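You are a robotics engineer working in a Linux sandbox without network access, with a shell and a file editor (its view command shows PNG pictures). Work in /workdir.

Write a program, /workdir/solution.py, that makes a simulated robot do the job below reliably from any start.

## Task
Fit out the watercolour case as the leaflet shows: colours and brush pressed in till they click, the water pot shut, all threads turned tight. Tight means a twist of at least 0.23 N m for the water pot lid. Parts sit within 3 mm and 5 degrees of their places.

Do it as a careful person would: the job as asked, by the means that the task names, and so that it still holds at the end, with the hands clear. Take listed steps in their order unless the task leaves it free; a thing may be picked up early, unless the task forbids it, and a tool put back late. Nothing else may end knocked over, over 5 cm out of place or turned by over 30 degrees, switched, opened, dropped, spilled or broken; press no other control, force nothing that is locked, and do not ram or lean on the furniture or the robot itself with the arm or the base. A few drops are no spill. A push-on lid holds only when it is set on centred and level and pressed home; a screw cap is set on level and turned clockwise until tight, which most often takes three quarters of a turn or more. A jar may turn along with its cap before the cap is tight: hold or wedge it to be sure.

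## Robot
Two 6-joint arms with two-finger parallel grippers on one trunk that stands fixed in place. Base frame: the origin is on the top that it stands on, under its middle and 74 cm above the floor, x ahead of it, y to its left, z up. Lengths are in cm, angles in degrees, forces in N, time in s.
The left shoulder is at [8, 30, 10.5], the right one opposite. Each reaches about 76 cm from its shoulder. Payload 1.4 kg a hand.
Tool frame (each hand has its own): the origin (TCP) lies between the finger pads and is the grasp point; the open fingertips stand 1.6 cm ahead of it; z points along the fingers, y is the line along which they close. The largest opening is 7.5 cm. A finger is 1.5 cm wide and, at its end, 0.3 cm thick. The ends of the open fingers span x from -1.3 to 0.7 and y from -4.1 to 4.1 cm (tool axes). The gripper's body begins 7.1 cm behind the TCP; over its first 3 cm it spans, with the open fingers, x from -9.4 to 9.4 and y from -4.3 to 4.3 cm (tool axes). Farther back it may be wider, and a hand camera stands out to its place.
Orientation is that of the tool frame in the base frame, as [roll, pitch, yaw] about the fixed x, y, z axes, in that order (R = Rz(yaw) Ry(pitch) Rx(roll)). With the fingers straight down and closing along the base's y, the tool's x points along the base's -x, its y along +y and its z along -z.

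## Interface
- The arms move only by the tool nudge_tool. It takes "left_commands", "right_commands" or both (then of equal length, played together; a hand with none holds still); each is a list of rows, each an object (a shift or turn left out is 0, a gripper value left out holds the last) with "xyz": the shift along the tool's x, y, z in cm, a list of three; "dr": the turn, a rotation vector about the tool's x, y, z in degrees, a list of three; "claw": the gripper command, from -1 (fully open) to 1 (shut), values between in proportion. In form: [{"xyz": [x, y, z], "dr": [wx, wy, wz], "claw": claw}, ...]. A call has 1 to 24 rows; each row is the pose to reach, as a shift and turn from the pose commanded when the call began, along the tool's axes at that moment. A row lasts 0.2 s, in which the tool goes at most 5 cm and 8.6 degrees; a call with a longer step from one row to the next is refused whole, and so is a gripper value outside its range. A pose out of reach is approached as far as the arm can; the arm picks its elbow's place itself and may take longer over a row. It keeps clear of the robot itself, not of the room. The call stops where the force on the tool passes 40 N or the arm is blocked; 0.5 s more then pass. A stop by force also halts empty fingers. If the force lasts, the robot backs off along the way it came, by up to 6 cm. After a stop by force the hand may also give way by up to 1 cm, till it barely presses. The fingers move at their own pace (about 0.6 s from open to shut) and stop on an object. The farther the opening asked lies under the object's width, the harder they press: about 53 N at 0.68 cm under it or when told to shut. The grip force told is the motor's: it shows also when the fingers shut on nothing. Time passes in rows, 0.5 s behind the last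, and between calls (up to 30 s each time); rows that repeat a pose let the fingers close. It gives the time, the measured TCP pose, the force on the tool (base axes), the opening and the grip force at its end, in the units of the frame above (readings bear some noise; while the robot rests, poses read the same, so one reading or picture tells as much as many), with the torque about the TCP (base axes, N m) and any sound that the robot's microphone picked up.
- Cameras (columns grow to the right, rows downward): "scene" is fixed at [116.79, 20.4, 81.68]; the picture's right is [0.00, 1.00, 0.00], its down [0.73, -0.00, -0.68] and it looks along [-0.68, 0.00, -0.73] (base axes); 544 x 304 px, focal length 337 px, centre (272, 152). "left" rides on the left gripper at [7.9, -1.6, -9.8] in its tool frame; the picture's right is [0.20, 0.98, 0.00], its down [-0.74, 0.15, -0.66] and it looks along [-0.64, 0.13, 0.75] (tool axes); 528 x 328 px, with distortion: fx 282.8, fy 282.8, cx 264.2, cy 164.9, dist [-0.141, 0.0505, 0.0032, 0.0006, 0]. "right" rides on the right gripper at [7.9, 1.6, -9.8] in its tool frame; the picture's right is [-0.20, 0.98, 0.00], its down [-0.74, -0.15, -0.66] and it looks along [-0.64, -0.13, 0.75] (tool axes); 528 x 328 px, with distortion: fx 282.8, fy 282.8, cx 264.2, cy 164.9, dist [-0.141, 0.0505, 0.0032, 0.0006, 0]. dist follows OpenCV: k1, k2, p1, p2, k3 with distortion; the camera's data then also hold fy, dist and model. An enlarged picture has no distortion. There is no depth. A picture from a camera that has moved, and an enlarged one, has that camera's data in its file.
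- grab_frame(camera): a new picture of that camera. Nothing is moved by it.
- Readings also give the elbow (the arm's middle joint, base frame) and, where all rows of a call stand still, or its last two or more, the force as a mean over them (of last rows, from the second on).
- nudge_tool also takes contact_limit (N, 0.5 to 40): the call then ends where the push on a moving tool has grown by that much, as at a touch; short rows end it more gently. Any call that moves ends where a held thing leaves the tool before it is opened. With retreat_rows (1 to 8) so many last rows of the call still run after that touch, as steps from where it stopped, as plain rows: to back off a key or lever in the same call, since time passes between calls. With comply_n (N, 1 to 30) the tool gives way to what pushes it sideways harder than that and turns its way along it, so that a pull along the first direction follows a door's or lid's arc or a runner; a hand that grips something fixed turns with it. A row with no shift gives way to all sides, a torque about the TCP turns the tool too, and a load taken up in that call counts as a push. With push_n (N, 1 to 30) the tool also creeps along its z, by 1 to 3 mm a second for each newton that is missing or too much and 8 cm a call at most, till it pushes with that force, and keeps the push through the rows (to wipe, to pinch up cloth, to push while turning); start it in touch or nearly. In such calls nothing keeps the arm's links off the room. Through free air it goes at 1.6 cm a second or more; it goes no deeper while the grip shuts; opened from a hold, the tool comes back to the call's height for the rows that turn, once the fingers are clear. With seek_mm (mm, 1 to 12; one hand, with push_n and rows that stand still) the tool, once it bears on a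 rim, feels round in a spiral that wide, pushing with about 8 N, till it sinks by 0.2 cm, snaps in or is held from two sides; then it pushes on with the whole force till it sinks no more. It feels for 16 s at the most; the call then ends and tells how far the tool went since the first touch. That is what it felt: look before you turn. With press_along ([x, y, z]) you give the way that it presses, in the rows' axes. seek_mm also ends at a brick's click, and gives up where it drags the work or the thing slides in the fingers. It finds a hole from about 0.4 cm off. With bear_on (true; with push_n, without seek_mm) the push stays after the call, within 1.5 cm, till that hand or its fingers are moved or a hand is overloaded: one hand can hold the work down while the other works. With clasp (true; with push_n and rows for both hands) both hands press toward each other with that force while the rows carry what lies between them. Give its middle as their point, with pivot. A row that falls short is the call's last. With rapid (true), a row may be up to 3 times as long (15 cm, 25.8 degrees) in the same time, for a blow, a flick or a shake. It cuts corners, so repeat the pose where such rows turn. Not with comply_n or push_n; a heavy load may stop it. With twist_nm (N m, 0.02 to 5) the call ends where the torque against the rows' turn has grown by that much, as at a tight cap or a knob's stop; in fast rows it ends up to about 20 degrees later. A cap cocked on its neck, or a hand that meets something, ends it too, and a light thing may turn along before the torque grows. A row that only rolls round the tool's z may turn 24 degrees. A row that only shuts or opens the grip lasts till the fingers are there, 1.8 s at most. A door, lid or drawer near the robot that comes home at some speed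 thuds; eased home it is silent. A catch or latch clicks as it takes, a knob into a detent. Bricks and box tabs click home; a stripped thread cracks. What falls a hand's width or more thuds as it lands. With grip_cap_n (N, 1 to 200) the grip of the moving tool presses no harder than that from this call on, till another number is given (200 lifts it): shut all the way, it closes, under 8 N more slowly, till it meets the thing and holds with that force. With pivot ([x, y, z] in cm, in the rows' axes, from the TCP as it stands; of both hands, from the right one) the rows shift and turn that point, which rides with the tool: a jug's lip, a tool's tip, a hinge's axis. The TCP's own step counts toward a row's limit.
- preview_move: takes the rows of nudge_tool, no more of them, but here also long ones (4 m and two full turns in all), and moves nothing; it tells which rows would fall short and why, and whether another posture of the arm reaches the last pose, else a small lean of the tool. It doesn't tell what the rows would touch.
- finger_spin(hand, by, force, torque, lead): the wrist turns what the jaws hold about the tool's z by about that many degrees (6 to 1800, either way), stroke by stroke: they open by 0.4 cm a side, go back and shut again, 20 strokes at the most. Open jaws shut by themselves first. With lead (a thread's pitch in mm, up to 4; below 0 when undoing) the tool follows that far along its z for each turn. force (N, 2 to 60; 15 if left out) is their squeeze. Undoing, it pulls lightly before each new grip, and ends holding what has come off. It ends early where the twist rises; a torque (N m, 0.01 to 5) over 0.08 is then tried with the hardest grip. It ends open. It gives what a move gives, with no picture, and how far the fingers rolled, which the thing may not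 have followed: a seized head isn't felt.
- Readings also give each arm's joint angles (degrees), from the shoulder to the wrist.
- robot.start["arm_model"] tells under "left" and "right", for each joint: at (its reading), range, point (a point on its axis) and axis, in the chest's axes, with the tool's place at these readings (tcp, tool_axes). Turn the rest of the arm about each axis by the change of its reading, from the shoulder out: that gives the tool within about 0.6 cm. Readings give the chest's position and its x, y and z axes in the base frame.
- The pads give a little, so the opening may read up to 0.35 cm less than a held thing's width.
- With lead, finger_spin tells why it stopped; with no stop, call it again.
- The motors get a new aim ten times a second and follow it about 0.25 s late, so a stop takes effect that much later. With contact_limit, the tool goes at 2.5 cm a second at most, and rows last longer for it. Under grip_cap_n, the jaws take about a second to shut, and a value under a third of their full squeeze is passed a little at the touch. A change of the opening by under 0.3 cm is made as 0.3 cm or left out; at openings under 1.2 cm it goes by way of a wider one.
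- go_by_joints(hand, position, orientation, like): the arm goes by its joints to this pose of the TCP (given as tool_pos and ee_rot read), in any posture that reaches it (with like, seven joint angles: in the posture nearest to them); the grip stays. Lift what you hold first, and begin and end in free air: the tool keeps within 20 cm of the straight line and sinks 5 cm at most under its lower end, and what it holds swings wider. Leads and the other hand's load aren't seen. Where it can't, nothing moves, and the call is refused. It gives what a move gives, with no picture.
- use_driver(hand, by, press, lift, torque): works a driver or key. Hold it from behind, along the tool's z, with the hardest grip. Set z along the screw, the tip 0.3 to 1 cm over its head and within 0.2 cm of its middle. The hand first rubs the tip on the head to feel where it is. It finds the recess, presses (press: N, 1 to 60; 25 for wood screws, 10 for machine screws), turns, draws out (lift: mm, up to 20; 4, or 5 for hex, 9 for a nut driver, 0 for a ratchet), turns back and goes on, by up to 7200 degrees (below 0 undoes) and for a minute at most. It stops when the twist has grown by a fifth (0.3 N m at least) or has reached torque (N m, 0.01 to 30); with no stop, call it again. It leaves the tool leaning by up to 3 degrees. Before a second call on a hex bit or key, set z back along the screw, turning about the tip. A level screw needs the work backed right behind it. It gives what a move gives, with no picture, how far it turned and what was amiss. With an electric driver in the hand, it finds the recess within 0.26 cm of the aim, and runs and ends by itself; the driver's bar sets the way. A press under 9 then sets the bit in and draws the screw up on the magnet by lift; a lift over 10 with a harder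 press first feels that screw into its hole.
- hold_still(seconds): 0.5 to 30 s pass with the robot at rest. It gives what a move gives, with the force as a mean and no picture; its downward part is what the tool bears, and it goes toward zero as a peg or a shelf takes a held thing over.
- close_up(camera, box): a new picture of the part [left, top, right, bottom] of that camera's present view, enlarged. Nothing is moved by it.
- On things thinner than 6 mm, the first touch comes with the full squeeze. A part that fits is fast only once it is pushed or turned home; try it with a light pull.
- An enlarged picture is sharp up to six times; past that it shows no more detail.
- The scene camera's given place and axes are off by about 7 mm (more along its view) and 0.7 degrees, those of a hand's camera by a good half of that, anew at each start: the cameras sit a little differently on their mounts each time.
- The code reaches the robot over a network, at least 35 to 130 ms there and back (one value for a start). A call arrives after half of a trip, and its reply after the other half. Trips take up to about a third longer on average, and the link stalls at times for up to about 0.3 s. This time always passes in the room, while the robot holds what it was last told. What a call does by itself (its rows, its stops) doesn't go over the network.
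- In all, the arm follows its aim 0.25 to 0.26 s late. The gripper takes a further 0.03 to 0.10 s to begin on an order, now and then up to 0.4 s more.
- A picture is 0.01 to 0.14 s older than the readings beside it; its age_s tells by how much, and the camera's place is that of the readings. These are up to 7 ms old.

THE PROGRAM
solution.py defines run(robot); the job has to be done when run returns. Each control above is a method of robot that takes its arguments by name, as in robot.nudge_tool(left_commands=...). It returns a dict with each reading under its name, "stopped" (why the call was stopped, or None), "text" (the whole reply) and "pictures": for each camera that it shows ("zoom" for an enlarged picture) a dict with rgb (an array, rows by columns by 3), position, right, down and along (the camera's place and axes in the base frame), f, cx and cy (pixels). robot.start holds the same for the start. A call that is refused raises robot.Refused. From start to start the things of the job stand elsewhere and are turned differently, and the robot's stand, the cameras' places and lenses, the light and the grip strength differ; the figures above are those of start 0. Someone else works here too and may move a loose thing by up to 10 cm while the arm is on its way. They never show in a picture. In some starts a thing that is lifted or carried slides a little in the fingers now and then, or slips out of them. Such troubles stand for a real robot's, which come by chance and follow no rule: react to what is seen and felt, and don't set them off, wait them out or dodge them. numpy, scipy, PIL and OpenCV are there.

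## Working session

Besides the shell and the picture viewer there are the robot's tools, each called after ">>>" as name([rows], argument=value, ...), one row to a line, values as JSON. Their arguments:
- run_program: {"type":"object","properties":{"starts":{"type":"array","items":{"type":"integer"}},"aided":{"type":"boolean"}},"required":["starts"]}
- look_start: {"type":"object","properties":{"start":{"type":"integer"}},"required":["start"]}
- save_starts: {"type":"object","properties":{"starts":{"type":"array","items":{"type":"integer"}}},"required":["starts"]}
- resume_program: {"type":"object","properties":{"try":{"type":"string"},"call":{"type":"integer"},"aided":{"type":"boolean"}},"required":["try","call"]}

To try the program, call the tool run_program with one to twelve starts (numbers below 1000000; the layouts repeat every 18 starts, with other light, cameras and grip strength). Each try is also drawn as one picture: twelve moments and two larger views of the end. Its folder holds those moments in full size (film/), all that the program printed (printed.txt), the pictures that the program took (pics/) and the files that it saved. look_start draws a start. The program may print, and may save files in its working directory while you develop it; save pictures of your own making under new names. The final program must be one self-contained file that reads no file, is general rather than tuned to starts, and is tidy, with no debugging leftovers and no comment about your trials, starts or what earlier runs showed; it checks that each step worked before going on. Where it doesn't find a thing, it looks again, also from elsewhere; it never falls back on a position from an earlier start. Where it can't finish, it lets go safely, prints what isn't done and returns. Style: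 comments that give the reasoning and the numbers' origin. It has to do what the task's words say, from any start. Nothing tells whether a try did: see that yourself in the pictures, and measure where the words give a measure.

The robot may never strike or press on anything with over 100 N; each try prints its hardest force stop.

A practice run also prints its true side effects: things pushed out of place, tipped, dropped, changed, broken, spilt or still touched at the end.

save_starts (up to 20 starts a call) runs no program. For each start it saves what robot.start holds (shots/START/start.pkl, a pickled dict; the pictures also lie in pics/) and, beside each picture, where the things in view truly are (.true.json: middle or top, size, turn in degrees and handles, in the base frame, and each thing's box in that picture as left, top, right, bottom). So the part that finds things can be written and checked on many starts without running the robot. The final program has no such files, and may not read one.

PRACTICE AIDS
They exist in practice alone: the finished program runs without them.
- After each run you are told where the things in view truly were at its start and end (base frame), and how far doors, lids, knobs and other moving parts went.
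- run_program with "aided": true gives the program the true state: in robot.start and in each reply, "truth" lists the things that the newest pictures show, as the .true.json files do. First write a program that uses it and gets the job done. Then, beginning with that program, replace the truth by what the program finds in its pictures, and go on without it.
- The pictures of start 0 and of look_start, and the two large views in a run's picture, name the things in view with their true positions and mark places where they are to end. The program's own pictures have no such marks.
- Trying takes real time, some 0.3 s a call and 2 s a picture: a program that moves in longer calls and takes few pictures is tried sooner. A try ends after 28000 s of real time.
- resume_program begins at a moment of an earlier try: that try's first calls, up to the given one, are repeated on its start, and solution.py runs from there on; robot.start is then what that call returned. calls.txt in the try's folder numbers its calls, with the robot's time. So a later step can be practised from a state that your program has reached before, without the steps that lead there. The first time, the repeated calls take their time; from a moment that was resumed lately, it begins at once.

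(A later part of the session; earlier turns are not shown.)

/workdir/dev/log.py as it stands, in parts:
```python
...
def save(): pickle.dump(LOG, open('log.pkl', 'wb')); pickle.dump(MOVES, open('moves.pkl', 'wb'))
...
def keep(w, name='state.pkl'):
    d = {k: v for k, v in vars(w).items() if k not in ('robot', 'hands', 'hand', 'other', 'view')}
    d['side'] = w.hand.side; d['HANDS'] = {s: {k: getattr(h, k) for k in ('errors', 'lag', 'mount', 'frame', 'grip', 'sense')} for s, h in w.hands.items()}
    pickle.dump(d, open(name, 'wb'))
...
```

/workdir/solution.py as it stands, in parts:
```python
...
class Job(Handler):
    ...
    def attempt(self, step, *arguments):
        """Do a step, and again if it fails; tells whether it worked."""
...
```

```bash
cd /workdir && cat src/g_world.py; cat dev/log.py dev/lib.py dev/e16.py tmp/p1.py
```

```text
# ======================================================================================
# Knowing where things are
# ======================================================================================

TUCKED = np.array([0, -20, 108, 80, 0, 0])  # a posture with the hand 18 cm out from the waist and as high


class World:
    """The robot's hands, and the poses of the things by their names."""

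    def __init__(self, robot):
        self.robot = Link(robot)
        self.hands = {side: Hand(self.robot, side) for side in MIRROR}
        self.hand, self.other = self.hands.values()
        self.things, self.doubts, self.lost_at = {}, {}, {}
        self.brush_height = REST_HEIGHT  # till it has been taken off its rest
        self.round = ["lid", "pot"]  # till they make up the shut pot
        self.seated = set()  # what is in its place in the case
        self.held, self.in_hand = None, None  # the name of what the hand holds, and its pose in the tool frame
        self.view, self.seen = None, set()  # the hand's last picture, and the parts in it
        self.scene_error, self.table = np.eye(4), None

    # ---------------------------------------------------------------- moving about

    @contextlib.contextmanager
    def other_hand(self):
        """Work with the other hand for a while."""
        self.hand, self.other, held, self.held = self.other, self.hand, self.held, None
        try:
            yield self.hand
        finally:
            self.hand, self.other, self.held = self.other, self.hand, held

    def space(self, opening=None, without=(), loaded=True):
        obstacles = [s for name, T in self.things.items() if name not in without for s in solids_of(name, T)]
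        load = None
        if self.held and loaded:
            load = balls_of(self.held)
            load[:, :3] = carry(self.in_hand, load[:, :3])
        return Space(self.hand, self.hand.opening if opening is None else opening, obstacles,
                     None if "other arm" in without else self.other, load)

    def travel(self, q, margin=2.0):
        """Go to a posture by a clear way."""
        if leeway(q) < 0:
            raise Trouble("a place is out of the arm's reach")
        if self.hand.follow(self.space().route(self.hand.q, q, margin)):
            raise Trouble("the arm was stopped: " + self.hand.reply["stopped"])
        self.hand.learn()

    def tuck(self):
        """Fold the arm up, and turn it off the case if it is near."""
        hand = self.hand
        Q = TUCKED + np.outer(np.arange(-110, 111, 10), np.eye(6)[0])
        beside = self.things["case"][:3, 3] + [0, -10 * np.sign(WAIST[hand.side][1]), 0]
        away = norm((forward(hand.base, Q)[:, :3, 3] - beside)[:, :2], axis=1)
        cost = 0.1 * np.abs(Q[:, 0] - hand.q[0]) + 10 * np.maximum(4 - self.space().gap(Q), 0) - np.minimum(away, 32)
        self.travel(Q[cost.argmin()], 3.0)

    def lookouts(self, point, distances, margin):
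        """Clear postures that have the point in the camera's view, and how slantwise (degrees)."""
        hand = self.hand
        a, t, d = grid(np.arange(-100, 101, 25), [-20, 0, 15, 30, 45], distances)
        turn, tilt, roll, distance = np.c_[[a, t, 0 * a, d], grid([-15, 0, 15], [30, 45, 60], [-90, -60, 60, 90], distances)]
        T = tool(np.zeros(3), bearing(point - WAIST[hand.side]) + turn, tilt, roll)
        # This line of sight passes over the fingertips and lies in the picture's upper half.
        sight = np.array([-0.39, -0.1 * MIRROR[hand.side], 0.92])
        T[:, :3, 3] = point - (T[:, :3, :3] @ (CAMERA_IN_TOOL[hand.side] + distance[:, None] * sight)[..., None])[..., 0]
        Q, slant = inverse(hand.base, T), np.degrees(np.arccos(-(T[:, :3, :3] @ sight)[:, 2]))
        good = (hand.room(Q) > 6) & (self.space().gap(Q) > margin)
        return Q[good], slant[good]

    def face(self, point, distances=(20, 26, 32), avoid=()):
        """Go to a handy posture, unlike those to avoid, that has a point in view; tells whether there is one."""
        for margin, reach in ((2.5, distances), (1.0, (*distances, 38, 46))):
            Q, slant = self.lookouts(point, reach, margin)
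            if len(Q):
                eyes = carry(forward(self.hand.base, Q), CAMERA_IN_TOOL[self.hand.side])
                cost = np.abs(slant - 20) + 0.1 * norm(Q - self.hand.q, axis=1) + norm(eyes - point, axis=1)
                for q in avoid:
                    cost += np.maximum(60 - norm(Q - q, axis=1), 0)
                self.travel(Q[cost.argmin()])
                return True
        return False

    # ---------------------------------------------------------------- looking

    def hidden_from(self, view):
        """A test whether a point is out of the view's sight, or in a place where no loose part
        can be: the leaflet and the case's wells carry pictures of the parts."""
        screen, board = (solids_of(name, self.things[name])[0] for name in ("leaflet", "case"))

        def hidden(point):
            sight = np.linspace(point, view.eye, int(min(norm(view.eye - point), 200)) + 2)
            return (distance(sight, screen).min() < -1 or distance(point * [1, 1, 0], board) < 0.3
                    or norm(point - WAIST[self.hand.side]) > 90)
        return hidden

    def note(self, views):
        """Note the loose parts that the views show; gives their names."""
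        found, seen = [], set()
        for view in views:
            hidden = self.hidden_from(view)
            for name, T, misfit in (find_blocks(view, hidden) + find_round(view, hidden, self.round)
                                    + find_brush(view, hidden, self.brush_height)):
                # Mistakes come with few pixels to the cm, from afar or aslant: 1 at 20 cm, 3 at 45.
                sight = view.eye - T[:3, 3]
                found.append((misfit + 10 * norm(sight) / sight[2] / view.scale(T[:3, 3]), name, T))
        for doubt, name, T in sorted(found, key=lambda f: f[0]):
            # A sighting replaces what was known of that part and of that spot, unless it is much the poorer.
            old = [n for n in LOOSE if n in self.things and (n == name or norm(self.things[n][:2, 3] - T[:2, 3]) < 2.1)]
            if name != self.held and not {name, *old} & (seen | self.seated) and all(doubt < self.doubts[n] + 0.7 for n in old):
                for other in old:
                    del self.things[other]
                self.things[name], self.doubts[name] = T, doubt
                seen.add(name)
        if "brush" in seen and self.brush_height:
            self.things["rest"] = upright(self.things["brush"])
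        return seen

    def look(self):
        """Take a picture with the hand, and note the parts in it."""
        self.view = self.hand.look()
        self.seen = self.note([self.view])

    def search(self, name):
        """Look for a part: where it was last, with the fixed camera, then all round with the hand."""
        if name in self.things:
            self.lost_at[name] = self.things.pop(name)[:3, 3] * [1, 1, 0]
        near = self.lost_at.get(name, self.things["case"][:3, 3])
        if name in self.lost_at and self.face(near + UP, (28, 32)):
            self.look()
        if name not in self.things:
            self.note(self.scene_tiles(self.scene_view()))
        # The parts lie within 50 cm of the case, in front of the leaflet.
        spots = around(self.things["case"], 48, 8)[:, :3, 3] + UP
        away = norm(spots - WAIST[self.hand.side], axis=1)
        spots = spots[(away > 12) & (away < 78) & (spots[:, 0] > 3) & (norm(spots - self.things["case"][:3, 3], axis=1) < 50)
                      & (carry(inv(self.things["leaflet"]), spots)[:, 1] < 6)
                      & (self.over_table(spots) > -14)]
        while name not in self.things and len(spots):
            k = norm(spots - near, axis=1).argmin()
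            spot, spots = spots[k], np.delete(spots, k, 0)
            if self.face(spot, (28, 34)):
                self.look()
                open_view = self.view.pixels(spots)[:, 1] < 0.55 * self.view.size[1]  # the fingers hide the lower part
                spots = spots[~(self.view.shows(spots, 45) & open_view & (norm(spots - self.view.eye, axis=1) < 42))]
        if name not in self.things:
            raise Trouble(f"the {name} is nowhere to be seen")

    def move_case(self, T):
        for name in self.things.keys() & self.seated:
            self.things[name] = T @ inv(self.things["case"]) @ self.things[name]
        self.things["case"] = T

    def see_case(self, view):
        """Note the case's pose from a close view; tells whether that worked."""
        wells, sizes = well_colours(self.seated)
        case, score = find_case(view, self.things["case"], 1.2, 2.5, self.seated)
        anywhere, best = find_case(view, self.things["case"], 12, 30, self.seated)
        moved = best > max(score + 1, 3)
        case = anywhere if moved else self.things["case"]
        shown = view.shows(carry(case, wells), 8)
        if shown.sum() < 2:
            return False
        fit = fit_patches(view, case, wells[shown], sizes[shown], (0.5, 0.5, 0.12, 0.3, 0.3, 2), 9 if moved else 7)
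        if fit.agree.sum() < 30:
            return False
        self.move_case(fit.T)
        return True

    def look_at_case(self):
        """Find the case from above, and with the fixed camera if it is no longer there."""
        tried = []
        for _ in range(3):
            self.move_case(upright(self.things["case"]))
            if self.face(carry(self.things["case"], WELLS["pink"]), (24, 30), tried) and self.see_case(self.hand.look()):
                return
            tried.append(self.hand.q)
            case, score = find_case(self.scene_view(), self.things["case"], 20, 45, self.seated)
            if score > 2.4:
                self.move_case(case)
        raise Trouble("the case is not found")

    def scene_view(self, box=None):
        """The fixed camera's picture, or an enlarged part of it, with the arms marked."""
        view = View(self.robot.close_up(camera="scene", box=[int(v) for v in box])["pictures"]["zoom"] if box is not None
                    else self.robot.grab_frame(camera="scene")["pictures"]["scene"])
        view.T = self.scene_error @ view.T
        for hand in self.hands.values():
            view.block(*arm_balls(hand.base, hand.q, hand_balls(hand.side, hand.opening)))
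        return view

    def scene_tiles(self, scene):
        """Enlarged pictures, at 8 pixels per cm, of what the arm can reach; they overlap."""
        size = scene.size * min(scene.scale(self.things["case"][:3, 3]) / 8, 0.6)
        counts = np.ceil((scene.size - 0.2 * size) / (0.8 * size)).astype(int)
        tiles = []
        for corner in itertools.product(*(np.linspace(0, s, n) for s, n in zip(scene.size - size, counts))):
            spots = scene.on_plane(corner + size * np.array(grid([0.2, 0.5, 0.8], [0.2, 0.5, 0.8])).T, 0)
            if ((norm(spots - WAIST[self.hand.side], axis=1) < 75) & (spots[:, 0] > 8)).any():
                tiles.append(self.scene_view([*corner, *(corner + size)]))
        return tiles

    # ---------------------------------------------------------------- the start

    def calibrate(self):
        """Look at the case from postures that differ as much as they can, and fit the arm's errors
        such that all pictures agree on a case that lies on the table. Gives the pictures, and the
        case's first and last pose in this arm's map."""
        hand, last = self.hand, self.things["case"]
        for distances, steepest in (((20, 24, 28), 48), ((22, 28, 36, 44), 62)):
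            Q, slant = self.lookouts(carry(last, np.mean(list(WELLS.values()), axis=0)), distances, 3.5)
            Q, weight = Q[slant < steepest], np.array([2, 2, 2, 1, 1, 0.5])
            if len(Q) >= 20:
                break
        if len(Q) < 7:
            raise Trouble("no room to look at the case")
        chosen = [Q[norm(Q - np.median(Q, axis=0), axis=1).argmin()]]
        while len(chosen) < min(len(Q), 12):
            chosen.append(Q[norm((Q[:, None] - np.array(chosen)) * weight, axis=2).min(1).argmax()])
        sights, views, spare, chosen, split = [], [], chosen[7:], chosen[:7], 0
        while len(sights) < 7 + 2 * (split > 0) and chosen + spare and (sights or len(chosen) > 4):
            pool = chosen or spare
            self.travel(pool.pop(norm(np.array(pool) - hand.q, axis=1).argmin() if sights else 0), 3.0)
            self.robot.hold_still(seconds=0.5)  # till the errors are known, the moves can't be paced by them
            view = hand.look()
            case, score = find_case(view, last, 14, 30, self.seated)
            fit = fit_patches(view, case, *well_colours(self.seated), (1.5, 1.5, 1.5, 5, 5, 5), 9)
            if score > 3.5 and fit.share > 0.5:
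                sights.append((hand.read, hand.sense, inv(view.T) @ fit.T))
                views.append(view)
                # Someone may move the case meanwhile: try that between any two of the pictures.
                _, split, hand.errors, first, last = min(
                    (hand.fit(sights, split) for split in range(len(sights))), key=lambda f: f[0])
        if len(sights) < 5:
            raise Trouble("the hand's camera does not find the case")
        for view, (read, sense, _) in zip(views, sights):
            view.T = hand.camera(hand.errors, read, sense)
        return views, first, last

    def survey(self):
        """Find the things with the fixed camera, then with the arm that is nearer to the case."""
        self.scene_error = np.eye(4)
        scene = self.scene_view()
        # The camera's mount is off; the foot plates show by what angle.
        right, down = np.degrees(find_foot_plates(scene) / scene.f)
        self.scene_error = scene.T @ twist([0, 0, 0, down, -right, 0]) @ inv(scene.T)
        scene.T = self.scene_error @ scene.T
        case = find_case(scene, level(35, 0), 50, 180)[0]
        self.hand, self.other = sorted(self.hands.values(), key=lambda h: norm(case[:3, 3] - WAIST[h.side]))
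        # The leaflet stands about 24 cm behind the case; only if it isn't there, search the whole table.
        leaflet, match = find_leaflet([scene], around(case @ level(5, 24), 16, 2, 30, 6))
        if match < 0.4:
            leaflet = find_leaflet([scene], around(level(35, 0), 54, 3, 180, 12))[0]
        self.things = {"case": case, "leaflet": leaflet}
        self.note(self.scene_tiles(scene))
        with self.other_hand():
            self.tuck()
        views, first, self.things["case"] = self.calibrate()
        # The fixed camera is off by more than the hand's, unless the case was moved in between.
        if norm(first[:3, 3] - case[:3, 3]) < 2.5:
            shift = pose(p=first[:3, 3] - case[:3, 3])
            self.things.update({name: shift @ T for name, T in self.things.items() if name != "case"})
            self.scene_error, scene.T = shift @ self.scene_error, shift @ scene.T
        # The arms have moved, so the fixed camera now sees other parts of the leaflet.
        self.things["leaflet"] = find_leaflet([scene, self.scene_view()], around(self.things["leaflet"], 10, 2, 18, 6))[0]
        self.note(views)
        self.outline_table()
        for name in COLOURS + ["brush"] + self.round:
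            if name not in self.things:
                with contextlib.suppress(Trouble):
                    self.search(name)
        self.outline_table()

    def over_table(self, points):
        """How far points lie inside the known part of the table."""
        return np.array([cv2.pointPolygonTest(self.table, plain(p[:2]), True) for p in points])

    def outline_table(self):
        """The table's edges are not known, but between the things that stand on it there is table."""
        corners = np.array(grid([-0.5, 0.5], [-0.5, 0.5], [0])).T
        self.table = cv2.convexHull(np.concatenate(
            [[T[:3, 3] for T in self.things.values()], carry(self.things["case"], corners * BOARD)]
            + [at + corners * [*FOOT_PLATE, 0] for at in WAIST.values()])[:, :2].astype(np.float32))


import pickle, time, traceback
np.set_printoptions(precision=2, suppress=True, linewidth=170)
LOG = []; MOVES = []; TAG = ['']; W = []
def save(): pickle.dump(LOG, open('log.pkl', 'wb')); pickle.dump(MOVES, open('moves.pkl', 'wb'))
def pack(v): return dict(rgb=v.rgb.astype(np.uint8),right=v.T[:3,0],down=v.T[:3,1],along=v.T[:3,2],position=v.eye,f=v.f[0],fy=v.f[1],cx=v.centre[0]+.5,cy=v.centre[1]+.5,dist=v.dist)
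_look = Hand.look
def _logged(self):
    v = _look(self); w = W and W[0]
    LOG.append(('pic', pack(v), self.pose, self.opening, TAG[0], dict(w.things) if W else None, W and w.in_hand, W and set(w.seated), W and w.held, self.reply['t'], LAST[0])); return v
Hand.look = _logged
LAST = [None]; CALLS = [0]
_ga = Link.__getattr__
def _getattr(self, control):
    f = _ga(self, control)
    def call(**k):
        CALLS[0] += 1
        r = f(**k)
        if 'truth' in r: LAST[0] = r['truth']
        if r['stopped']: print('  STOP', CALLS[0], r.get('t'), r['stopped'])
        for l in r['text'].splitlines():
            if l.startswith('heard') and 'snap' not in l: print('  ', CALLS[0], r.get('t'), l)
        return r
    return call
Link.__getattr__ = _getattr
_follow = Hand.follow
def _lfollow(self, way, pace=1.0, press=0.0, **k):
    before = self.read; sense0 = self.sense; r = _follow(self, way, pace, press, **k)
    import sys
    if self.aim is not None: MOVES.append(dict(side=self.side, before=before, read=self.read, aims=self.aims, miss=self.miss, sense=self.sense, sense0=sense0, pace=pace, press=press, by=sys._getframe(1).f_code.co_name, t=self.reply['t'], lag=self.lag.copy(), held=W and W[0].held))
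    return r
Hand.follow = _lfollow
def keep(w, name='state.pkl'):
    d = {k: v for k, v in vars(w).items() if k not in ('robot', 'hands', 'hand', 'other', 'view')}
    d['side'] = w.hand.side; d['HANDS'] = {s: {k: getattr(h, k) for k in ('errors', 'lag', 'mount', 'frame', 'grip', 'sense')} for s, h in w.hands.items()}
    pickle.dump(d, open(name, 'wb'))
def revive(robot, path):
    r = robot.hold_still(seconds=0.5)
    robot.start = {**r, 'pictures': {s: robot.grab_frame(camera=s)['pictures'][s] for s in MIRROR}}
    w = Job(robot); d = pickle.load(open(path, 'rb')); side = d.pop('side')
    w.hand, w.other = sorted(w.hands.values(), key=lambda h: h.side != side)
    for s, v in d.pop('HANDS').items(): vars(w.hands[s]).update(v)
    vars(w).update(d)
    for n in LOOSE: w.doubts.setdefault(n, 2)
    return w
_init = Job.__init__
def _linit(self, robot): _init(self, robot); W[:] = [self]
Job.__init__ = _linit
def traced(cls, name, show=lambda *a, **k: ''):
    f = getattr(cls, name)
    def g(self, *a, **k):
        print('  .', CALLS[0], '%.0f' % self.hand.reply['t'], name, show(self, *a, **k)); return f(self, *a, **k)
    g.__name__ = name; setattr(cls, name, g)
traced(Job, 'search', lambda s, n: n); traced(Job, 'drag', lambda s, n, T, d: (n, s.things[n][:2, 3], 'tilt %.0f' % tilt_of(T), 'past %.1f' % norm((carry(T, [0, 0, 1.45]) - s.things[n][:3, 3])[:2]), d[:2])); traced(Job, 'set_down', lambda s, n: s.held); traced(Job, 'press_on_top'); traced(Job, 'look_at_case')
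traced(Job, 'pick', lambda s, n, G, w: (n, 'r %.0f tilt %.0f w %.1f' % (norm(s.things[n][:2, 3] - WAIST[s.hand.side][:2]), tilt_of(s.things[n] @ G), w)))
_see_load = Job.see_load
def _lsee(self, view):
    a = self.in_hand; _see_load(self, view); d = untwist(self.in_hand @ inv(a)); d[:3] = self.in_hand[:3, 3] - a[:3, 3]
    if norm(d[:3]) > 0.15 or norm(d[3:]) > 2.5: print('  . slid', CALLS[0], self.held, d)
Job.see_load = _lsee
_attempt = Job.attempt
def _lattempt(self, step, *a):
    TAG[0] = a[0] if a else step.__name__
    keep(self, 'state_%04d.pkl' % CALLS[0]); t0 = time.process_time()
    print('==', CALLS[0], '%.0f' % self.hand.reply['t'], step.__name__, *a)
    return _attempt(self, step, *a)
Job.attempt = _lattempt
_run = run
def run(robot):
    try: _run(robot)
    finally: keep(W[0]); save(); print('calls', CALLS[0], 'cpu %.0f' % time.process_time())
def DEBUG(w, tag):
    h = w.hand
    print('  ', tag, w.other.opening, 'Mz', h.reply[h.side + '_moment'][2], h.reply[w.other.side + '_moment'][2], 'F', h.reply[h.side + '_wrist_force'])
import glob,pickle,json,time,sys
exec(''.join(open(f).read() for f in sorted(glob.glob('/workdir/src/*.py'))))
np.set_printoptions(precision=2,suppress=True,linewidth=170)
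def wr(im,f='tmp/a.png'): cv2.imwrite(f,np.ascontiguousarray(np.clip(im,0,255).astype(np.uint8)[...,::-1]))
def tile(ims,c):
    H=max(i.shape[0] for i in ims);W=max(i.shape[1] for i in ims)
    ims=[np.pad(i,((0,H-i.shape[0]),(0,W-i.shape[1]),(0,0))) for i in ims]
    ims+=[ims[0]*0]*(-len(ims)%c)
    return np.vstack([np.hstack(ims[i:i+c]) for i in range(0,len(ims),c)])
def things(s):
    d={}
    for c in ('scene','left','right'):
        for t in json.load(open(f'/workdir/shots/{s%18}/pics/000_{c}.true.json'))['things']:
            if 'size' in t: d.setdefault((t['name'],tuple(t['centre'])),t)
    return list(d.values())
def draw(im,v,P,col=(255,0,255),closed=True,k=1):
    cv2.polylines(im,[np.round(np.clip((v.pixels(P)+.5)*k-.5,-3000,3000)*8).astype(np.int32)],closed,col,1,cv2.LINE_AA,3)
exec(open('/workdir/dev/layouts.py').read())
def vload(f):
    d=json.load(open(f[:-4]+'.json'));d['rgb']=cv2.imread(f)[...,::-1];return View(d)

class Fake:
    class Refused(Exception): pass
    def __init__(self, s): self.start = pickle.load(open(f'/workdir/shots/{s}/start.pkl', 'rb'))
def load(run, call, pic=None):
    """a Job from a saved state, without a robot; the hands stand tucked, or as in the logged moves"""
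    d0 = glob.glob(f'/workdir/runs/{run}')[0]
    d = pickle.load(open(f'{d0}/state_{call:04d}.pkl' if call is not None else f'{d0}/state.pkl', 'rb'))
    w = Job(Fake(0)); side = d.pop('side')
    w.hand, w.other = sorted(w.hands.values(), key=lambda h: h.side != side)
    for s, v in d.pop('HANDS').items(): vars(w.hands[s]).update(v)
    vars(w).update(d)
    t = 1e9 if call is None else float(open(f'{d0}/calls.txt').read().splitlines()[max(call - 1, 0)].split()[1]) + .2
    for m in pickle.load(open(f'{d0}/moves.pkl', 'rb')):
        if m['t'] <= t: w.hands[m['side']].read = m['read']
    return w
def pics(run): return [l for l in pickle.load(open(glob.glob(f'/workdir/runs/{run}')[0] + '/log.pkl', 'rb')) if l[0] == 'pic']
def why(w, poses, opening, without):
    """which obstacle limits each pose"""
    for T in poses:
        for up in (0, w.RISE):
            q = inverse(w.hand.base, shifted(T, up * UP))
            if not w.hand.room(q) > 0: print('  tilt %.0f up %d reach' % (tilt_of(T), up), q); continue
            pts, rad = arm_balls(w.hand.base, q, hand_balls(w.hand.side, opening))
            g = {n: min((distance(pts, o) - rad).min() for o in solids_of(n, P)) for n, P in w.things.items() if n not in without}
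            n = min(g, key=g.get); k = min(((distance(pts, o) - rad).min(), (distance(pts, o) - rad).argmin()) for o in solids_of(n, w.things[n]))[1]
            print('  tilt %.0f up %d' % (tilt_of(T), up), q, n, '%.1f' % g[n], 'ball', k, len(rad), w.space(opening, without, False).gaps(q).T)
def run(robot):
    w = Job(robot)
    def tr(tag):
        print(tag, [(t['name'][-5:], t['centre'], t.get('tilt')) for t in LAST[0] if ('block' in t['name'] or 'lid' in t['name']) and norm(t['centre'][:2] - w.things.get(tag, w.things['blue'])[:2, 3]) < 13])
    try:
        w.attempt(w.survey); w.robot.grab_frame(camera='scene'); tr('start')
        
        _f = Hand.follow
        def f(self, way, pace=1.0, press=0.0, **k):
            if press: print('   before', carry(self.pose, [0, 0, 1.45]), 'tilt %.0f' % tilt_of(self.pose), self.q)
            r = _f(self, way, pace, press, **k)
            if press: print('   after', carry(self.pose, [0, 0, 1.45]), r)
            return r
        for name in ('pink', 'blue', 'lid'):
            TAG[0] = name
            for _ in range(7):
                try:
                    if name not in w.things: w.search(name)
                    if w.plan(name, w.free_spots(name)): break
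                    p = w.plan_drag(name)
                    if not p: print('no drag', name); break
                    w.drag(name, *p); w.robot.grab_frame(camera='scene'); tr(name)
                except Trouble as t: print(t); w.recover()
        w.tuck()
    finally: keep(w); save()
from dev.lib import *
def world(s, P=None):
    w=Job(Fake(s)); P=P or truth_of(LAYOUTS[s]); P.setdefault('rest',upright(P['brush'])); w.things=P
    w.hand,w.other=sorted(w.hands.values(), key=lambda h: norm(P['case'][:3,3]-WAIST[h.side]))
    for h in w.hands.values(): h.errors=LIKELY.copy()
    w.other.read=TUCKED+np.array([70*(1 if w.other.side=='right' else -1),0,0,0,0,0.]); w.outline_table(); return w
if __name__=='__main__':
  for s in range(18):
    w=world(s); out=[]
    for name in ORDER+['brush','pot','lid']:
        for k in range(10):
            if w.plan(name,w.free_spots(name)): break
            t=time.time(); p=name!='brush' and w.plan_drag(name)
            r=norm(w.things[name][:2,3]-WAIST[w.hand.side][:2])
            if not p: out.append(f'{name} r{r:.0f} FAIL'); break
            out.append(f'{name} r{r:.1f} t{tilt_of(p[0]):.0f} L{norm(p[1]):.1f} ({time.time()-t:.1f}s)'); w.things[name]=shifted(w.things[name],p[1])
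        if name in COLOURS: w.things[name]=w.things['case']@level(*WELLS[name])
        else: del w.things[name]
    print(s,out)
```

>>> run_program(starts=[0,4], aided=true)

```text
start 0: the program ran to its end; ended at 111 s after 82 calls; force stops 0; side effects: none; picture: runs/037_start0/film.png
truly, at the start (base frame, cm): watercolour case middle [46.6, 30.1, 1.5], turned 45.0 degrees; water pot middle [57.9, 46.5, 2.2], turned 51.0 degrees; watercolour block middle [51.6, 10.6, 0.8], turned 32.0 degrees; watercolour block middle [34.1, 2.2, 0.8], turned 56.0 degrees; watercolour block middle [24.4, 10.3, 0.8], turned 75.0 degrees; watercolour block middle [68.8, 44.0, 0.8], turned 57.0 degrees; watercolour block middle [18.4, 20.9, 0.8], turned 61.0 degrees; watercolour block middle [81.0, 39.8, 0.8], turned 73.0 degrees; watercolour block middle [35.4, 13.5, 0.8], turned 72.0 degrees; watercolour block middle [27.0, 16.9, 0.8], turned 21.0 degrees; watercolour block middle [64.9, 30.8, 0.8], turned 37.0 degrees; watercolour block middle [29.0, -5.3, 0.8], turned 57.0 degrees; water pot lid middle [59.9, 59.4, 0.7], turned -116.0 degrees; travel brush middle [45.1, 46.8, 1.8], turned 47.0 degrees; brush rest middle [44.6, 46.3, 0.9], turned 47.0 degrees; watercolour leaflet middle [29.2, 56.3, 13.3], turned 39.0 degrees
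truly, at the end (base frame, cm): watercolour case middle [46.6, 30.1, 1.5], turned 45.0 degrees; water pot middle [57.9, 46.5, 2.2], turned 51.0 degrees; watercolour block middle [51.6, 10.6, 0.8], turned 32.0 degrees; watercolour block middle [34.1, 2.2, 0.8], turned 56.0 degrees; watercolour block middle [24.4, 10.3, 0.8], turned 75.0 degrees; watercolour block middle [62.6, 41.7, 0.8], turned 55.0 degrees; watercolour block middle [18.4, 20.9, 0.8], turned 61.0 degrees; watercolour block middle [64.9, 49.0, 0.8], turned 78.0 degrees; watercolour block middle [35.4, 13.5, 0.8], turned 72.0 degrees; watercolour block middle [27.0, 16.9, 0.8], turned 21.0 degrees; watercolour block middle [64.9, 30.8, 0.8], turned 37.0 degrees; watercolour block middle [29.0, -5.3, 0.8], turned 57.0 degrees; water pot lid middle [59.9, 59.4, 0.7], turned -116.0 degrees; travel brush middle [45.1, 46.8, 1.8], turned 47.0 degrees; watercolour leaflet middle [29.2, 56.3, 13.3], turned 39.0 degrees; brush rest middle [44.6, 46.3, 0.9], turned 47.0 degrees
== 0 0 survey
start [('block', [68.8, 44.0, 0.8], 0), ('block', [81.0, 39.8, 0.8], 0)]
  . 37 36 drag ('pink', array([68.57, 43.92]), 'tilt 42', 'past 3.4', array([-7.39, -3.07]))
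pink [('block', [62.6, 41.7, 0.8], 0), ('block', [64.9, 30.8, 0.8], 0)]
  . 46 52 drag ('blue', array([80.81, 39.71]), 'tilt 66', 'past 1.3', array([-1.49, -0.19]))
blue [('block', [80.1, 39.6, 0.8], 0)]
  . 54 63 drag ('blue', array([79.43, 39.58]), 'tilt 66', 'past 2.8', array([-7.39,  3.07]))
blue [('block', [62.6, 41.7, 0.8], 0), ('block', [73.1, 42.2, 0.8], 0)]
  . 67 85 drag ('blue', array([72.74, 42.67]), 'tilt 63', 'past 3.2', array([-9.29,  7.59]))
blue [('block', [62.6, 41.7, 0.8], 0), ('block', [64.9, 49.0, 0.8], 0), ('t lid', [59.9, 59.4, 0.7], 0)]
  . 77 105 drag ('blue', array([63.75, 49.78]), 'tilt 42', 'past 3.4', array([-7.46,  2.88]))
blue [('block', [62.6, 41.7, 0.8], 0), ('block', [64.9, 49.0, 0.8], 0), ('t lid', [59.9, 59.4, 0.7], 0)]

start 4: the program ran to its end; ended at 64 s after 47 calls; force stops 0; side effects: none; picture: runs/037_start4/film.png
truly, at the start (base frame, cm): watercolour case middle [41.1, -40.9, 1.5], turned -48.0 degrees; water pot middle [62.4, -45.9, 2.2], turned -58.0 degrees; watercolour block middle [25.2, -27.8, 0.8], turned -57.0 degrees; watercolour block middle [19.5, -13.4, 0.8], turned -46.0 degrees; watercolour block middle [22.0, -17.1, 0.8], turned -20.0 degrees; watercolour block middle [46.0, -62.8, 0.8], turned -50.0 degrees; watercolour block middle [35.2, -18.6, 0.8], turned -35.0 degrees; watercolour block middle [63.8, -66.5, 0.8], turned -70.0 degrees; watercolour block middle [14.9, -35.7, 0.8], turned -18.0 degrees; watercolour block middle [31.0, -25.0, 0.8], turned -40.0 degrees; watercolour block middle [42.2, -60.3, 0.8], turned -46.0 degrees; watercolour block middle [15.8, -24.7, 0.8], turned -99.0 degrees; water pot lid middle [65.6, -55.9, 0.7], turned 170.0 degrees; travel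 brush middle [44.6, -27.9, 1.8], turned -40.0 degrees; etching press drive gear middle [44.0, 29.8, 7.0], turned to 0.0 degrees (shut 0.0, open 360.0); etching press roller middle [59.1, 45.0, 16.3], turned to 0.0 degrees (shut 0.0, open 360.0)
truly, at the end (base frame, cm): watercolour case middle [41.1, -40.9, 1.5], turned -48.0 degrees; water pot middle [62.4, -45.9, 2.2], turned -58.0 degrees; watercolour block middle [25.2, -27.8, 0.8], turned -57.0 degrees; watercolour block middle [19.5, -13.4, 0.8], turned -46.0 degrees; watercolour block middle [22.0, -17.1, 0.8], turned -20.0 degrees; watercolour block middle [46.0, -62.8, 0.8], turned -50.0 degrees; watercolour block middle [35.2, -18.6, 0.8], turned -35.0 degrees; watercolour block middle [56.0, -60.4, 0.8], turned -80.0 degrees; watercolour block middle [14.9, -35.7, 0.8], turned -18.0 degrees; watercolour block middle [31.0, -25.0, 0.8], turned -40.0 degrees; watercolour block middle [42.2, -60.3, 0.8], turned -46.0 degrees; watercolour block middle [15.8, -24.7, 0.8], turned -99.0 degrees; water pot lid middle [65.6, -55.9, 0.7], turned 170.0 degrees; travel brush middle [44.6, -27.9, 1.8], turned -40.0 degrees; etching press drive gear middle [44.0, 29.8, 7.0], turned to 0.0 degrees (shut 0.0, open 360.0); etching press roller middle [59.1, 45.0, 16.3], turned to 0.0 degrees (shut 0.0, open 360.0)
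truly, parts that move: etching press drive gear turns from 0 (shut) to 360 (open) degrees: 0 at the start, 0 to 0 on the way, 0 at the end; etching press roller turns from 0 (shut) to 360 (open) degrees: 0 at the start, 0 to 0 on the way, 0 at the end
== 0 0 survey
start [('block', [63.8, -66.5, 0.8], 0), ('t lid', [65.6, -55.9, 0.7], 0)]
  . 35 37 drag ('blue', array([ 63.57, -66.34]), 'tilt 51', 'past 3.3', array([-10.15,   6.41]))
blue [('block', [46.0, -62.8, 0.8], 0), ('block', [56.0, -60.4, 0.8], 0), ('block', [42.2, -60.3, 0.8], 0), ('t lid', [65.6, -55.9, 0.7], 0)]
```

```bash
cd /workdir && cat > dev/e19.py <<'E'
def run(robot):
    w = Job(robot)
    try:
        w.attempt(w.survey)
        if w.attempt(w.ready_other_hand) and w.attempt(w.screw_lid) and w.attempt(w.tighten):
            w.attempt(w.seat_pot)
        w.attempt(w.clear_off)
    finally: keep(w); save()
E
./mk dev/log.py dev/e19.py && tail -20 solution.py
```

```text
    TAG[0] = a[0] if a else step.__name__
    keep(self, 'state_%04d.pkl' % CALLS[0]); t0 = time.process_time()
    print('==', CALLS[0], '%.0f' % self.hand.reply['t'], step.__name__, *a)
    return _attempt(self, step, *a)
Job.attempt = _lattempt
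_run = run
def run(robot):
    try: _run(robot)
    finally: keep(W[0]); save(); print('calls', CALLS[0], 'cpu %.0f' % time.process_time())
def DEBUG(w, tag):
    h = w.hand
    print('  ', tag, w.other.opening, 'Mz', h.reply[h.side + '_moment'][2], h.reply[w.other.side + '_moment'][2], 'F', h.reply[h.side + '_wrist_force'])
def run(robot):
    w = Job(robot)
    try:
        w.attempt(w.survey)
        if w.attempt(w.ready_other_hand) and w.attempt(w.screw_lid) and w.attempt(w.tighten):
            w.attempt(w.seat_pot)
        w.attempt(w.clear_off)
    finally: keep(w); save()
```

>>> run_program(starts=[1], aided=true)

```text
start 1: the program ran to its end; ended at 996 s after 804 calls; force stops 0; side effects: none; picture: runs/038_start1/film.png
truly, at the start (base frame, cm): watercolour case middle [43.5, -33.6, 1.5], turned -60.0 degrees; water pot middle [67.0, -37.1, 2.2], turned -19.0 degrees; watercolour block middle [26.6, -23.1, 0.8], turned -65.0 degrees; watercolour block middle [27.3, -4.5, 0.8], turned -16.0 degrees; watercolour block middle [26.6, -11.5, 0.8], turned -40.0 degrees; watercolour block middle [50.1, -62.4, 0.8], turned -26.0 degrees; watercolour block middle [45.3, -11.9, 0.8], turned -53.0 degrees; watercolour block middle [58.9, -52.1, 0.8], turned -37.0 degrees; watercolour block middle [21.4, -31.7, 0.8], turned -26.0 degrees; watercolour block middle [31.1, -15.1, 0.8], turned -52.0 degrees; watercolour block middle [39.8, -50.9, 0.8], turned -73.0 degrees; watercolour block middle [14.9, -27.8, 0.8], turned -68.0 degrees; water pot lid middle [65.6, -55.1, 0.7], turned 152.0 degrees; travel brush middle [52.8, -22.3, 1.8], turned -46.0 degrees; etching press drive gear middle [44.0, 36.9, 7.0], turned to 0.0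 degrees (shut 0.0, open 360.0); etching press roller middle [59.1, 52.0, 16.3], turned to 0.0 degrees (shut 0.0, open 360.0)
truly, at the end (base frame, cm): watercolour case middle [43.5, -33.6, 1.5], turned -60.0 degrees; water pot middle [17.2, -7.6, 2.2], turned -4.0 degrees; watercolour block middle [26.6, -23.1, 0.8], turned -65.0 degrees; watercolour block middle [27.3, -4.5, 0.8], turned -16.0 degrees; watercolour block middle [26.6, -11.5, 0.8], turned -40.0 degrees; watercolour block middle [50.1, -62.4, 0.8], turned -26.0 degrees; watercolour block middle [45.3, -11.9, 0.8], turned -53.0 degrees; watercolour block middle [58.7, -51.8, 0.8], turned -32.0 degrees; watercolour block middle [21.4, -31.7, 0.8], turned -26.0 degrees; watercolour block middle [31.1, -15.1, 0.8], turned -52.0 degrees; watercolour block middle [39.8, -50.9, 0.8], turned -73.0 degrees; watercolour block middle [14.9, -27.8, 0.8], turned -68.0 degrees; water pot lid middle [17.2, -7.6, 4.3], turned -149.0 degrees; travel brush middle [52.8, -22.3, 1.8], turned -46.0 degrees; etching press drive gear middle [44.0, 36.9, 7.0], turned to 0.0 degrees (shut 0.0, open 360.0)
truly, parts that move: etching press drive gear turns from 0 (shut) to 360 (open) degrees: 0 at the start, 0 to 0 on the way, 0 at the end; etching press roller turns from 0 (shut) to 360 (open) degrees: 0 at the start, 0 to 0 on the way, 0 at the end
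shut pot', 'r 25 tilt 0 w 4.2')
  . 402 542 set_down shut pot
  . slid 405 shut pot [-0.16 -0.06  0.    0.    0.    0.  ]
  . 409 549 pick ('shut pot', 'r 25 tilt 0 w 4.2')
  . 416 556 set_down shut pot
  . 423 562 pick ('shut pot', 'r 25 tilt 0 w 4.2')
  . 427 569 search shut pot
  . 429 571 pick ('shut pot', 'r 25 tilt 0 w 4.2')
  . 436 579 set_down shut pot
  . 444 591 pick ('shut pot', 'r 25 tilt 0 w 4.2')
  . 455 606 set_down shut pot
  . 462 612 pick ('shut pot', 'r 25 tilt 0 w 4.2')
  . 469 619 set_down shut pot
  . 476 625 pick ('shut pot', 'r 25 tilt 0 w 4.2')
  . 484 637 set_down shut pot
  . 492 649 pick ('shut pot', 'r 25 tilt 0 w 4.2')
seat_pot: the shut pot can't be taken
  . 500 660 set_down shut pot
  . 508 668 pick ('shut pot', 'r 25 tilt 0 w 4.2')
  . 515 675 set_down shut pot
  . 522 681 pick ('shut pot', 'r 25 tilt 0 w 4.2')
  . 529 688 set_down shut pot
  . 536 694 pick ('shut pot', 'r 25 tilt 0 w 4.2')
  . 543 700 set_down shut pot
  . 550 707 pick ('shut pot', 'r 25 tilt 0 w 4.2')
  . 557 713 set_down shut pot
  . 564 719 pick ('shut pot', 'r 25 tilt 0 w 4.2')
  . 572 731 set_down shut pot
  . slid 575 shut pot [-0.16 -0.04  0.   -0.    0.    0.  ]
  . 579 738 pick ('shut pot', 'r 25 tilt 0 w 4.2')
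  . 588 751 set_down shut pot
  . 595 757 pick ('shut pot', 'r 25 tilt 0 w 4.2')
  . 602 764 set_down shut pot
  . 609 771 pick ('shut pot', 'r 25 tilt 0 w 4.2')
  . 617 783 set_down shut pot
  . 624 790 pick ('shut pot', 'r 25 tilt 0 w 4.2')
  . 631 796 set_down shut pot
  . 638 802 pick ('shut pot', 'r 25 tilt 0 w 4.2')
seat_pot: the shut pot can't be taken
  . 647 816 set_down shut pot
  . 655 823 pick ('shut pot', 'r 25 tilt 0 w 4.2')
  . 663 830 set_down shut pot
  . 670 837 pick ('shut pot', 'r 25 tilt 0 w 4.2')
  . 677 844 set_down shut pot
  . 684 850 pick ('shut pot', 'r 25 tilt 0 w 4.2')
  . 691 857 set_down shut pot
  . 698 863 pick ('shut pot', 'r 25 tilt 0 w 4.2')
  . 708 873 set_down shut pot
  . 715 879 pick ('shut pot', 'r 25 tilt 0 w 4.2')
  . 723 891 set_down shut pot
  . 731 902 pick ('shut pot', 'r 25 tilt 0 w 4.2')
  . 739 915 set_down shut pot
  . 746 921 pick ('shut pot', 'r 25 tilt 0 w 4.2')
  . 754 934 set_down shut pot
  . 761 940 pick ('shut pot', 'r 25 tilt 0 w 4.2')
  . 769 948 set_down shut pot
  . 777 959 pick ('shut pot', 'r 25 tilt 0 w 4.2')
  . 788 974 set_down shut pot
  . 795 981 pick ('shut pot', 'r 25 tilt 0 w 4.2')
  . 799 988 search shut pot
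seat_pot: the shut pot can't be taken
== 802 991 clear_off
```

```bash
cd /workdir && head -110 runs/038_start1/printed.txt
```

```text
== 0 0 survey
== 35 39 ready_other_hand
  . 67 95 look_at_case 
== 69 98 screw_lid
  . 69 98 pick ('pot', 'r 62 tilt 45 w 4.0')
screw_lid: the fingers don't get round the pot
  . 80 113 pick ('pot', 'r 62 tilt 45 w 4.0')
  . 89 128 set_down pot
  . slid 92 pot [ 0.36  0.   -0.35  0.   -0.    0.  ]
  . 96 137 drag ('lid', array([ 65.69, -55.36]), 'tilt 42', 'past 3.6', array([-5.44, 10.69]))
  . 109 160 pick ('lid', 'r 56 tilt 30 w 4.2')
  . 112 164 pick ('lid', 'r 59 tilt 40 w 4.2')
  . 120 178 set_down lid
  . 127 188 pick ('lid', 'r 37 tilt 0 w 4.2')
  . 137 201 search pot
== 192 291 tighten
   ('gripped', np.float64(0.05295168401284936)) 3.74 Mz 0.11 -0.17 F [-2.0, -1.9, -3.6]
   (np.int64(5), np.float64(0.24172870802931198)) 3.74 Mz 0.16 -0.13 F [-2.8, 0.3, -5.3]
   (np.int64(10), np.float64(0.2645211140862944)) 3.74 Mz 0.32 -0.27 F [-3.0, -1.5, -3.6]
   (np.int64(15), np.float64(0.34849803162931736)) 3.74 Mz 0.34 -0.25 F [-2.7, -1.9, -4.2]
   (np.int64(20), np.float64(0.4500188851697311)) 3.74 Mz 0.32 -0.27 F [-4.0, -1.1, -4.7]
== 208 322 seat_pot
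  . 208 322 set_down shut pot
  . 215 333 pick ('shut pot', 'r 25 tilt 0 w 4.2')
  . 224 346 set_down shut pot
  . 231 352 pick ('shut pot', 'r 25 tilt 0 w 4.2')
  . 238 359 set_down shut pot
  . 245 365 pick ('shut pot', 'r 25 tilt 0 w 4.2')
  . 253 377 set_down shut pot
  . 260 384 pick ('shut pot', 'r 25 tilt 0 w 4.2')
  . 268 396 set_down shut pot
  . 275 402 pick ('shut pot', 'r 25 tilt 0 w 4.2')
  . 283 414 set_down shut pot
  . 290 420 pick ('shut pot', 'r 25 tilt 0 w 4.2')
  . 297 427 set_down shut pot
  . 304 433 pick ('shut pot', 'r 25 tilt 0 w 4.2')
  . 312 445 set_down shut pot
  . 319 451 pick ('shut pot', 'r 25 tilt 0 w 4.2')
  . 327 463 set_down shut pot
  . slid 330 shut pot [-0.14 -0.06  0.    0.    0.    0.  ]
  . 334 471 pick ('shut pot', 'r 25 tilt 0 w 4.2')
  . 342 478 set_down shut pot
  . 349 484 pick ('shut pot', 'r 25 tilt 0 w 4.2')
seat_pot: the shut pot can't be taken
  . 357 492 set_down shut pot
  . 365 499 pick ('shut pot', 'r 25 tilt 0 w 4.2')
  . 372 505 set_down shut pot
  . 379 511 pick ('shut pot', 'r 25 tilt 0 w 4.2')
  . 387 523 set_down shut pot
  . slid 390 shut pot [-0.16 -0.04  0.    0.   -0.   -0.  ]
  . 394 530 pick ('shut pot', 'r 25 tilt 0 w 4.2')
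  . 402 542 set_down shut pot
  . slid 405 shut pot [-0.16 -0.06  0.    0.    0.    0.  ]
  . 409 549 pick ('shut pot', 'r 25 tilt 0 w 4.2')
  . 416 556 set_down shut pot
  . 423 562 pick ('shut pot', 'r 25 tilt 0 w 4.2')
  . 427 569 search shut pot
  . 429 571 pick ('shut pot', 'r 25 tilt 0 w 4.2')
  . 436 579 set_down shut pot
  . 444 591 pick ('shut pot', 'r 25 tilt 0 w 4.2')
  . 455 606 set_down shut pot
  . 462 612 pick ('shut pot', 'r 25 tilt 0 w 4.2')
  . 469 619 set_down shut pot
  . 476 625 pick ('shut pot', 'r 25 tilt 0 w 4.2')
  . 484 637 set_down shut pot
  . 492 649 pick ('shut pot', 'r 25 tilt 0 w 4.2')
seat_pot: the shut pot can't be taken
  . 500 660 set_down shut pot
  . 508 668 pick ('shut pot', 'r 25 tilt 0 w 4.2')
  . 515 675 set_down shut pot
  . 522 681 pick ('shut pot', 'r 25 tilt 0 w 4.2')
  . 529 688 set_down shut pot
  . 536 694 pick ('shut pot', 'r 25 tilt 0 w 4.2')
  . 543 700 set_down shut pot
  . 550 707 pick ('shut pot', 'r 25 tilt 0 w 4.2')
  . 557 713 set_down shut pot
  . 564 719 pick ('shut pot', 'r 25 tilt 0 w 4.2')
  . 572 731 set_down shut pot
  . slid 575 shut pot [-0.16 -0.04  0.   -0.    0.    0.  ]
  . 579 738 pick ('shut pot', 'r 25 tilt 0 w 4.2')
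  . 588 751 set_down shut pot
  . 595 757 pick ('shut pot', 'r 25 tilt 0 w 4.2')
  . 602 764 set_down shut pot
  . 609 771 pick ('shut pot', 'r 25 tilt 0 w 4.2')
  . 617 783 set_down shut pot
  . 624 790 pick ('shut pot', 'r 25 tilt 0 w 4.2')
  . 631 796 set_down shut pot
  . 638 802 pick ('shut pot', 'r 25 tilt 0 w 4.2')
seat_pot: the shut pot can't be taken
  . 647 816 set_down shut pot
  . 655 823 pick ('shut pot', 'r 25 tilt 0 w 4.2')
  . 663 830 set_down shut pot
  . 670 837 pick ('shut pot', 'r 25 tilt 0 w 4.2')
  . 677 844 set_down shut pot
  . 684 850 pick ('shut pot', 'r 25 tilt 0 w 4.2')
  . 691 857 set_down shut pot
  . 698 863 pick ('shut pot', 'r 25 tilt 0 w 4.2')
  . 708 873 set_down shut pot
  . 715 879 pick ('shut pot', 'r 25 tilt 0 w 4.2')
  . 723 891 set_down shut pot
  . 731 902 pick ('shut pot', 'r 25 tilt 0 w 4.2')
  . 739 915 set_down shut pot
  . 746 921 pick ('shut pot', 'r 25 tilt 0 w 4.2')
  . 754 934 set_down shut pot
  . 761 940 pick ('shut pot', 'r 25 tilt 0 w 4.2')
  . 769 948 set_down shut pot
  . 777 959 pick ('shut pot', 'r 25 tilt 0 w 4.2')
  . 788 974 set_down shut pot
  . 795 981 pick ('shut pot', 'r 25 tilt 0 w 4.2')
  . 799 988 search shut pot
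```

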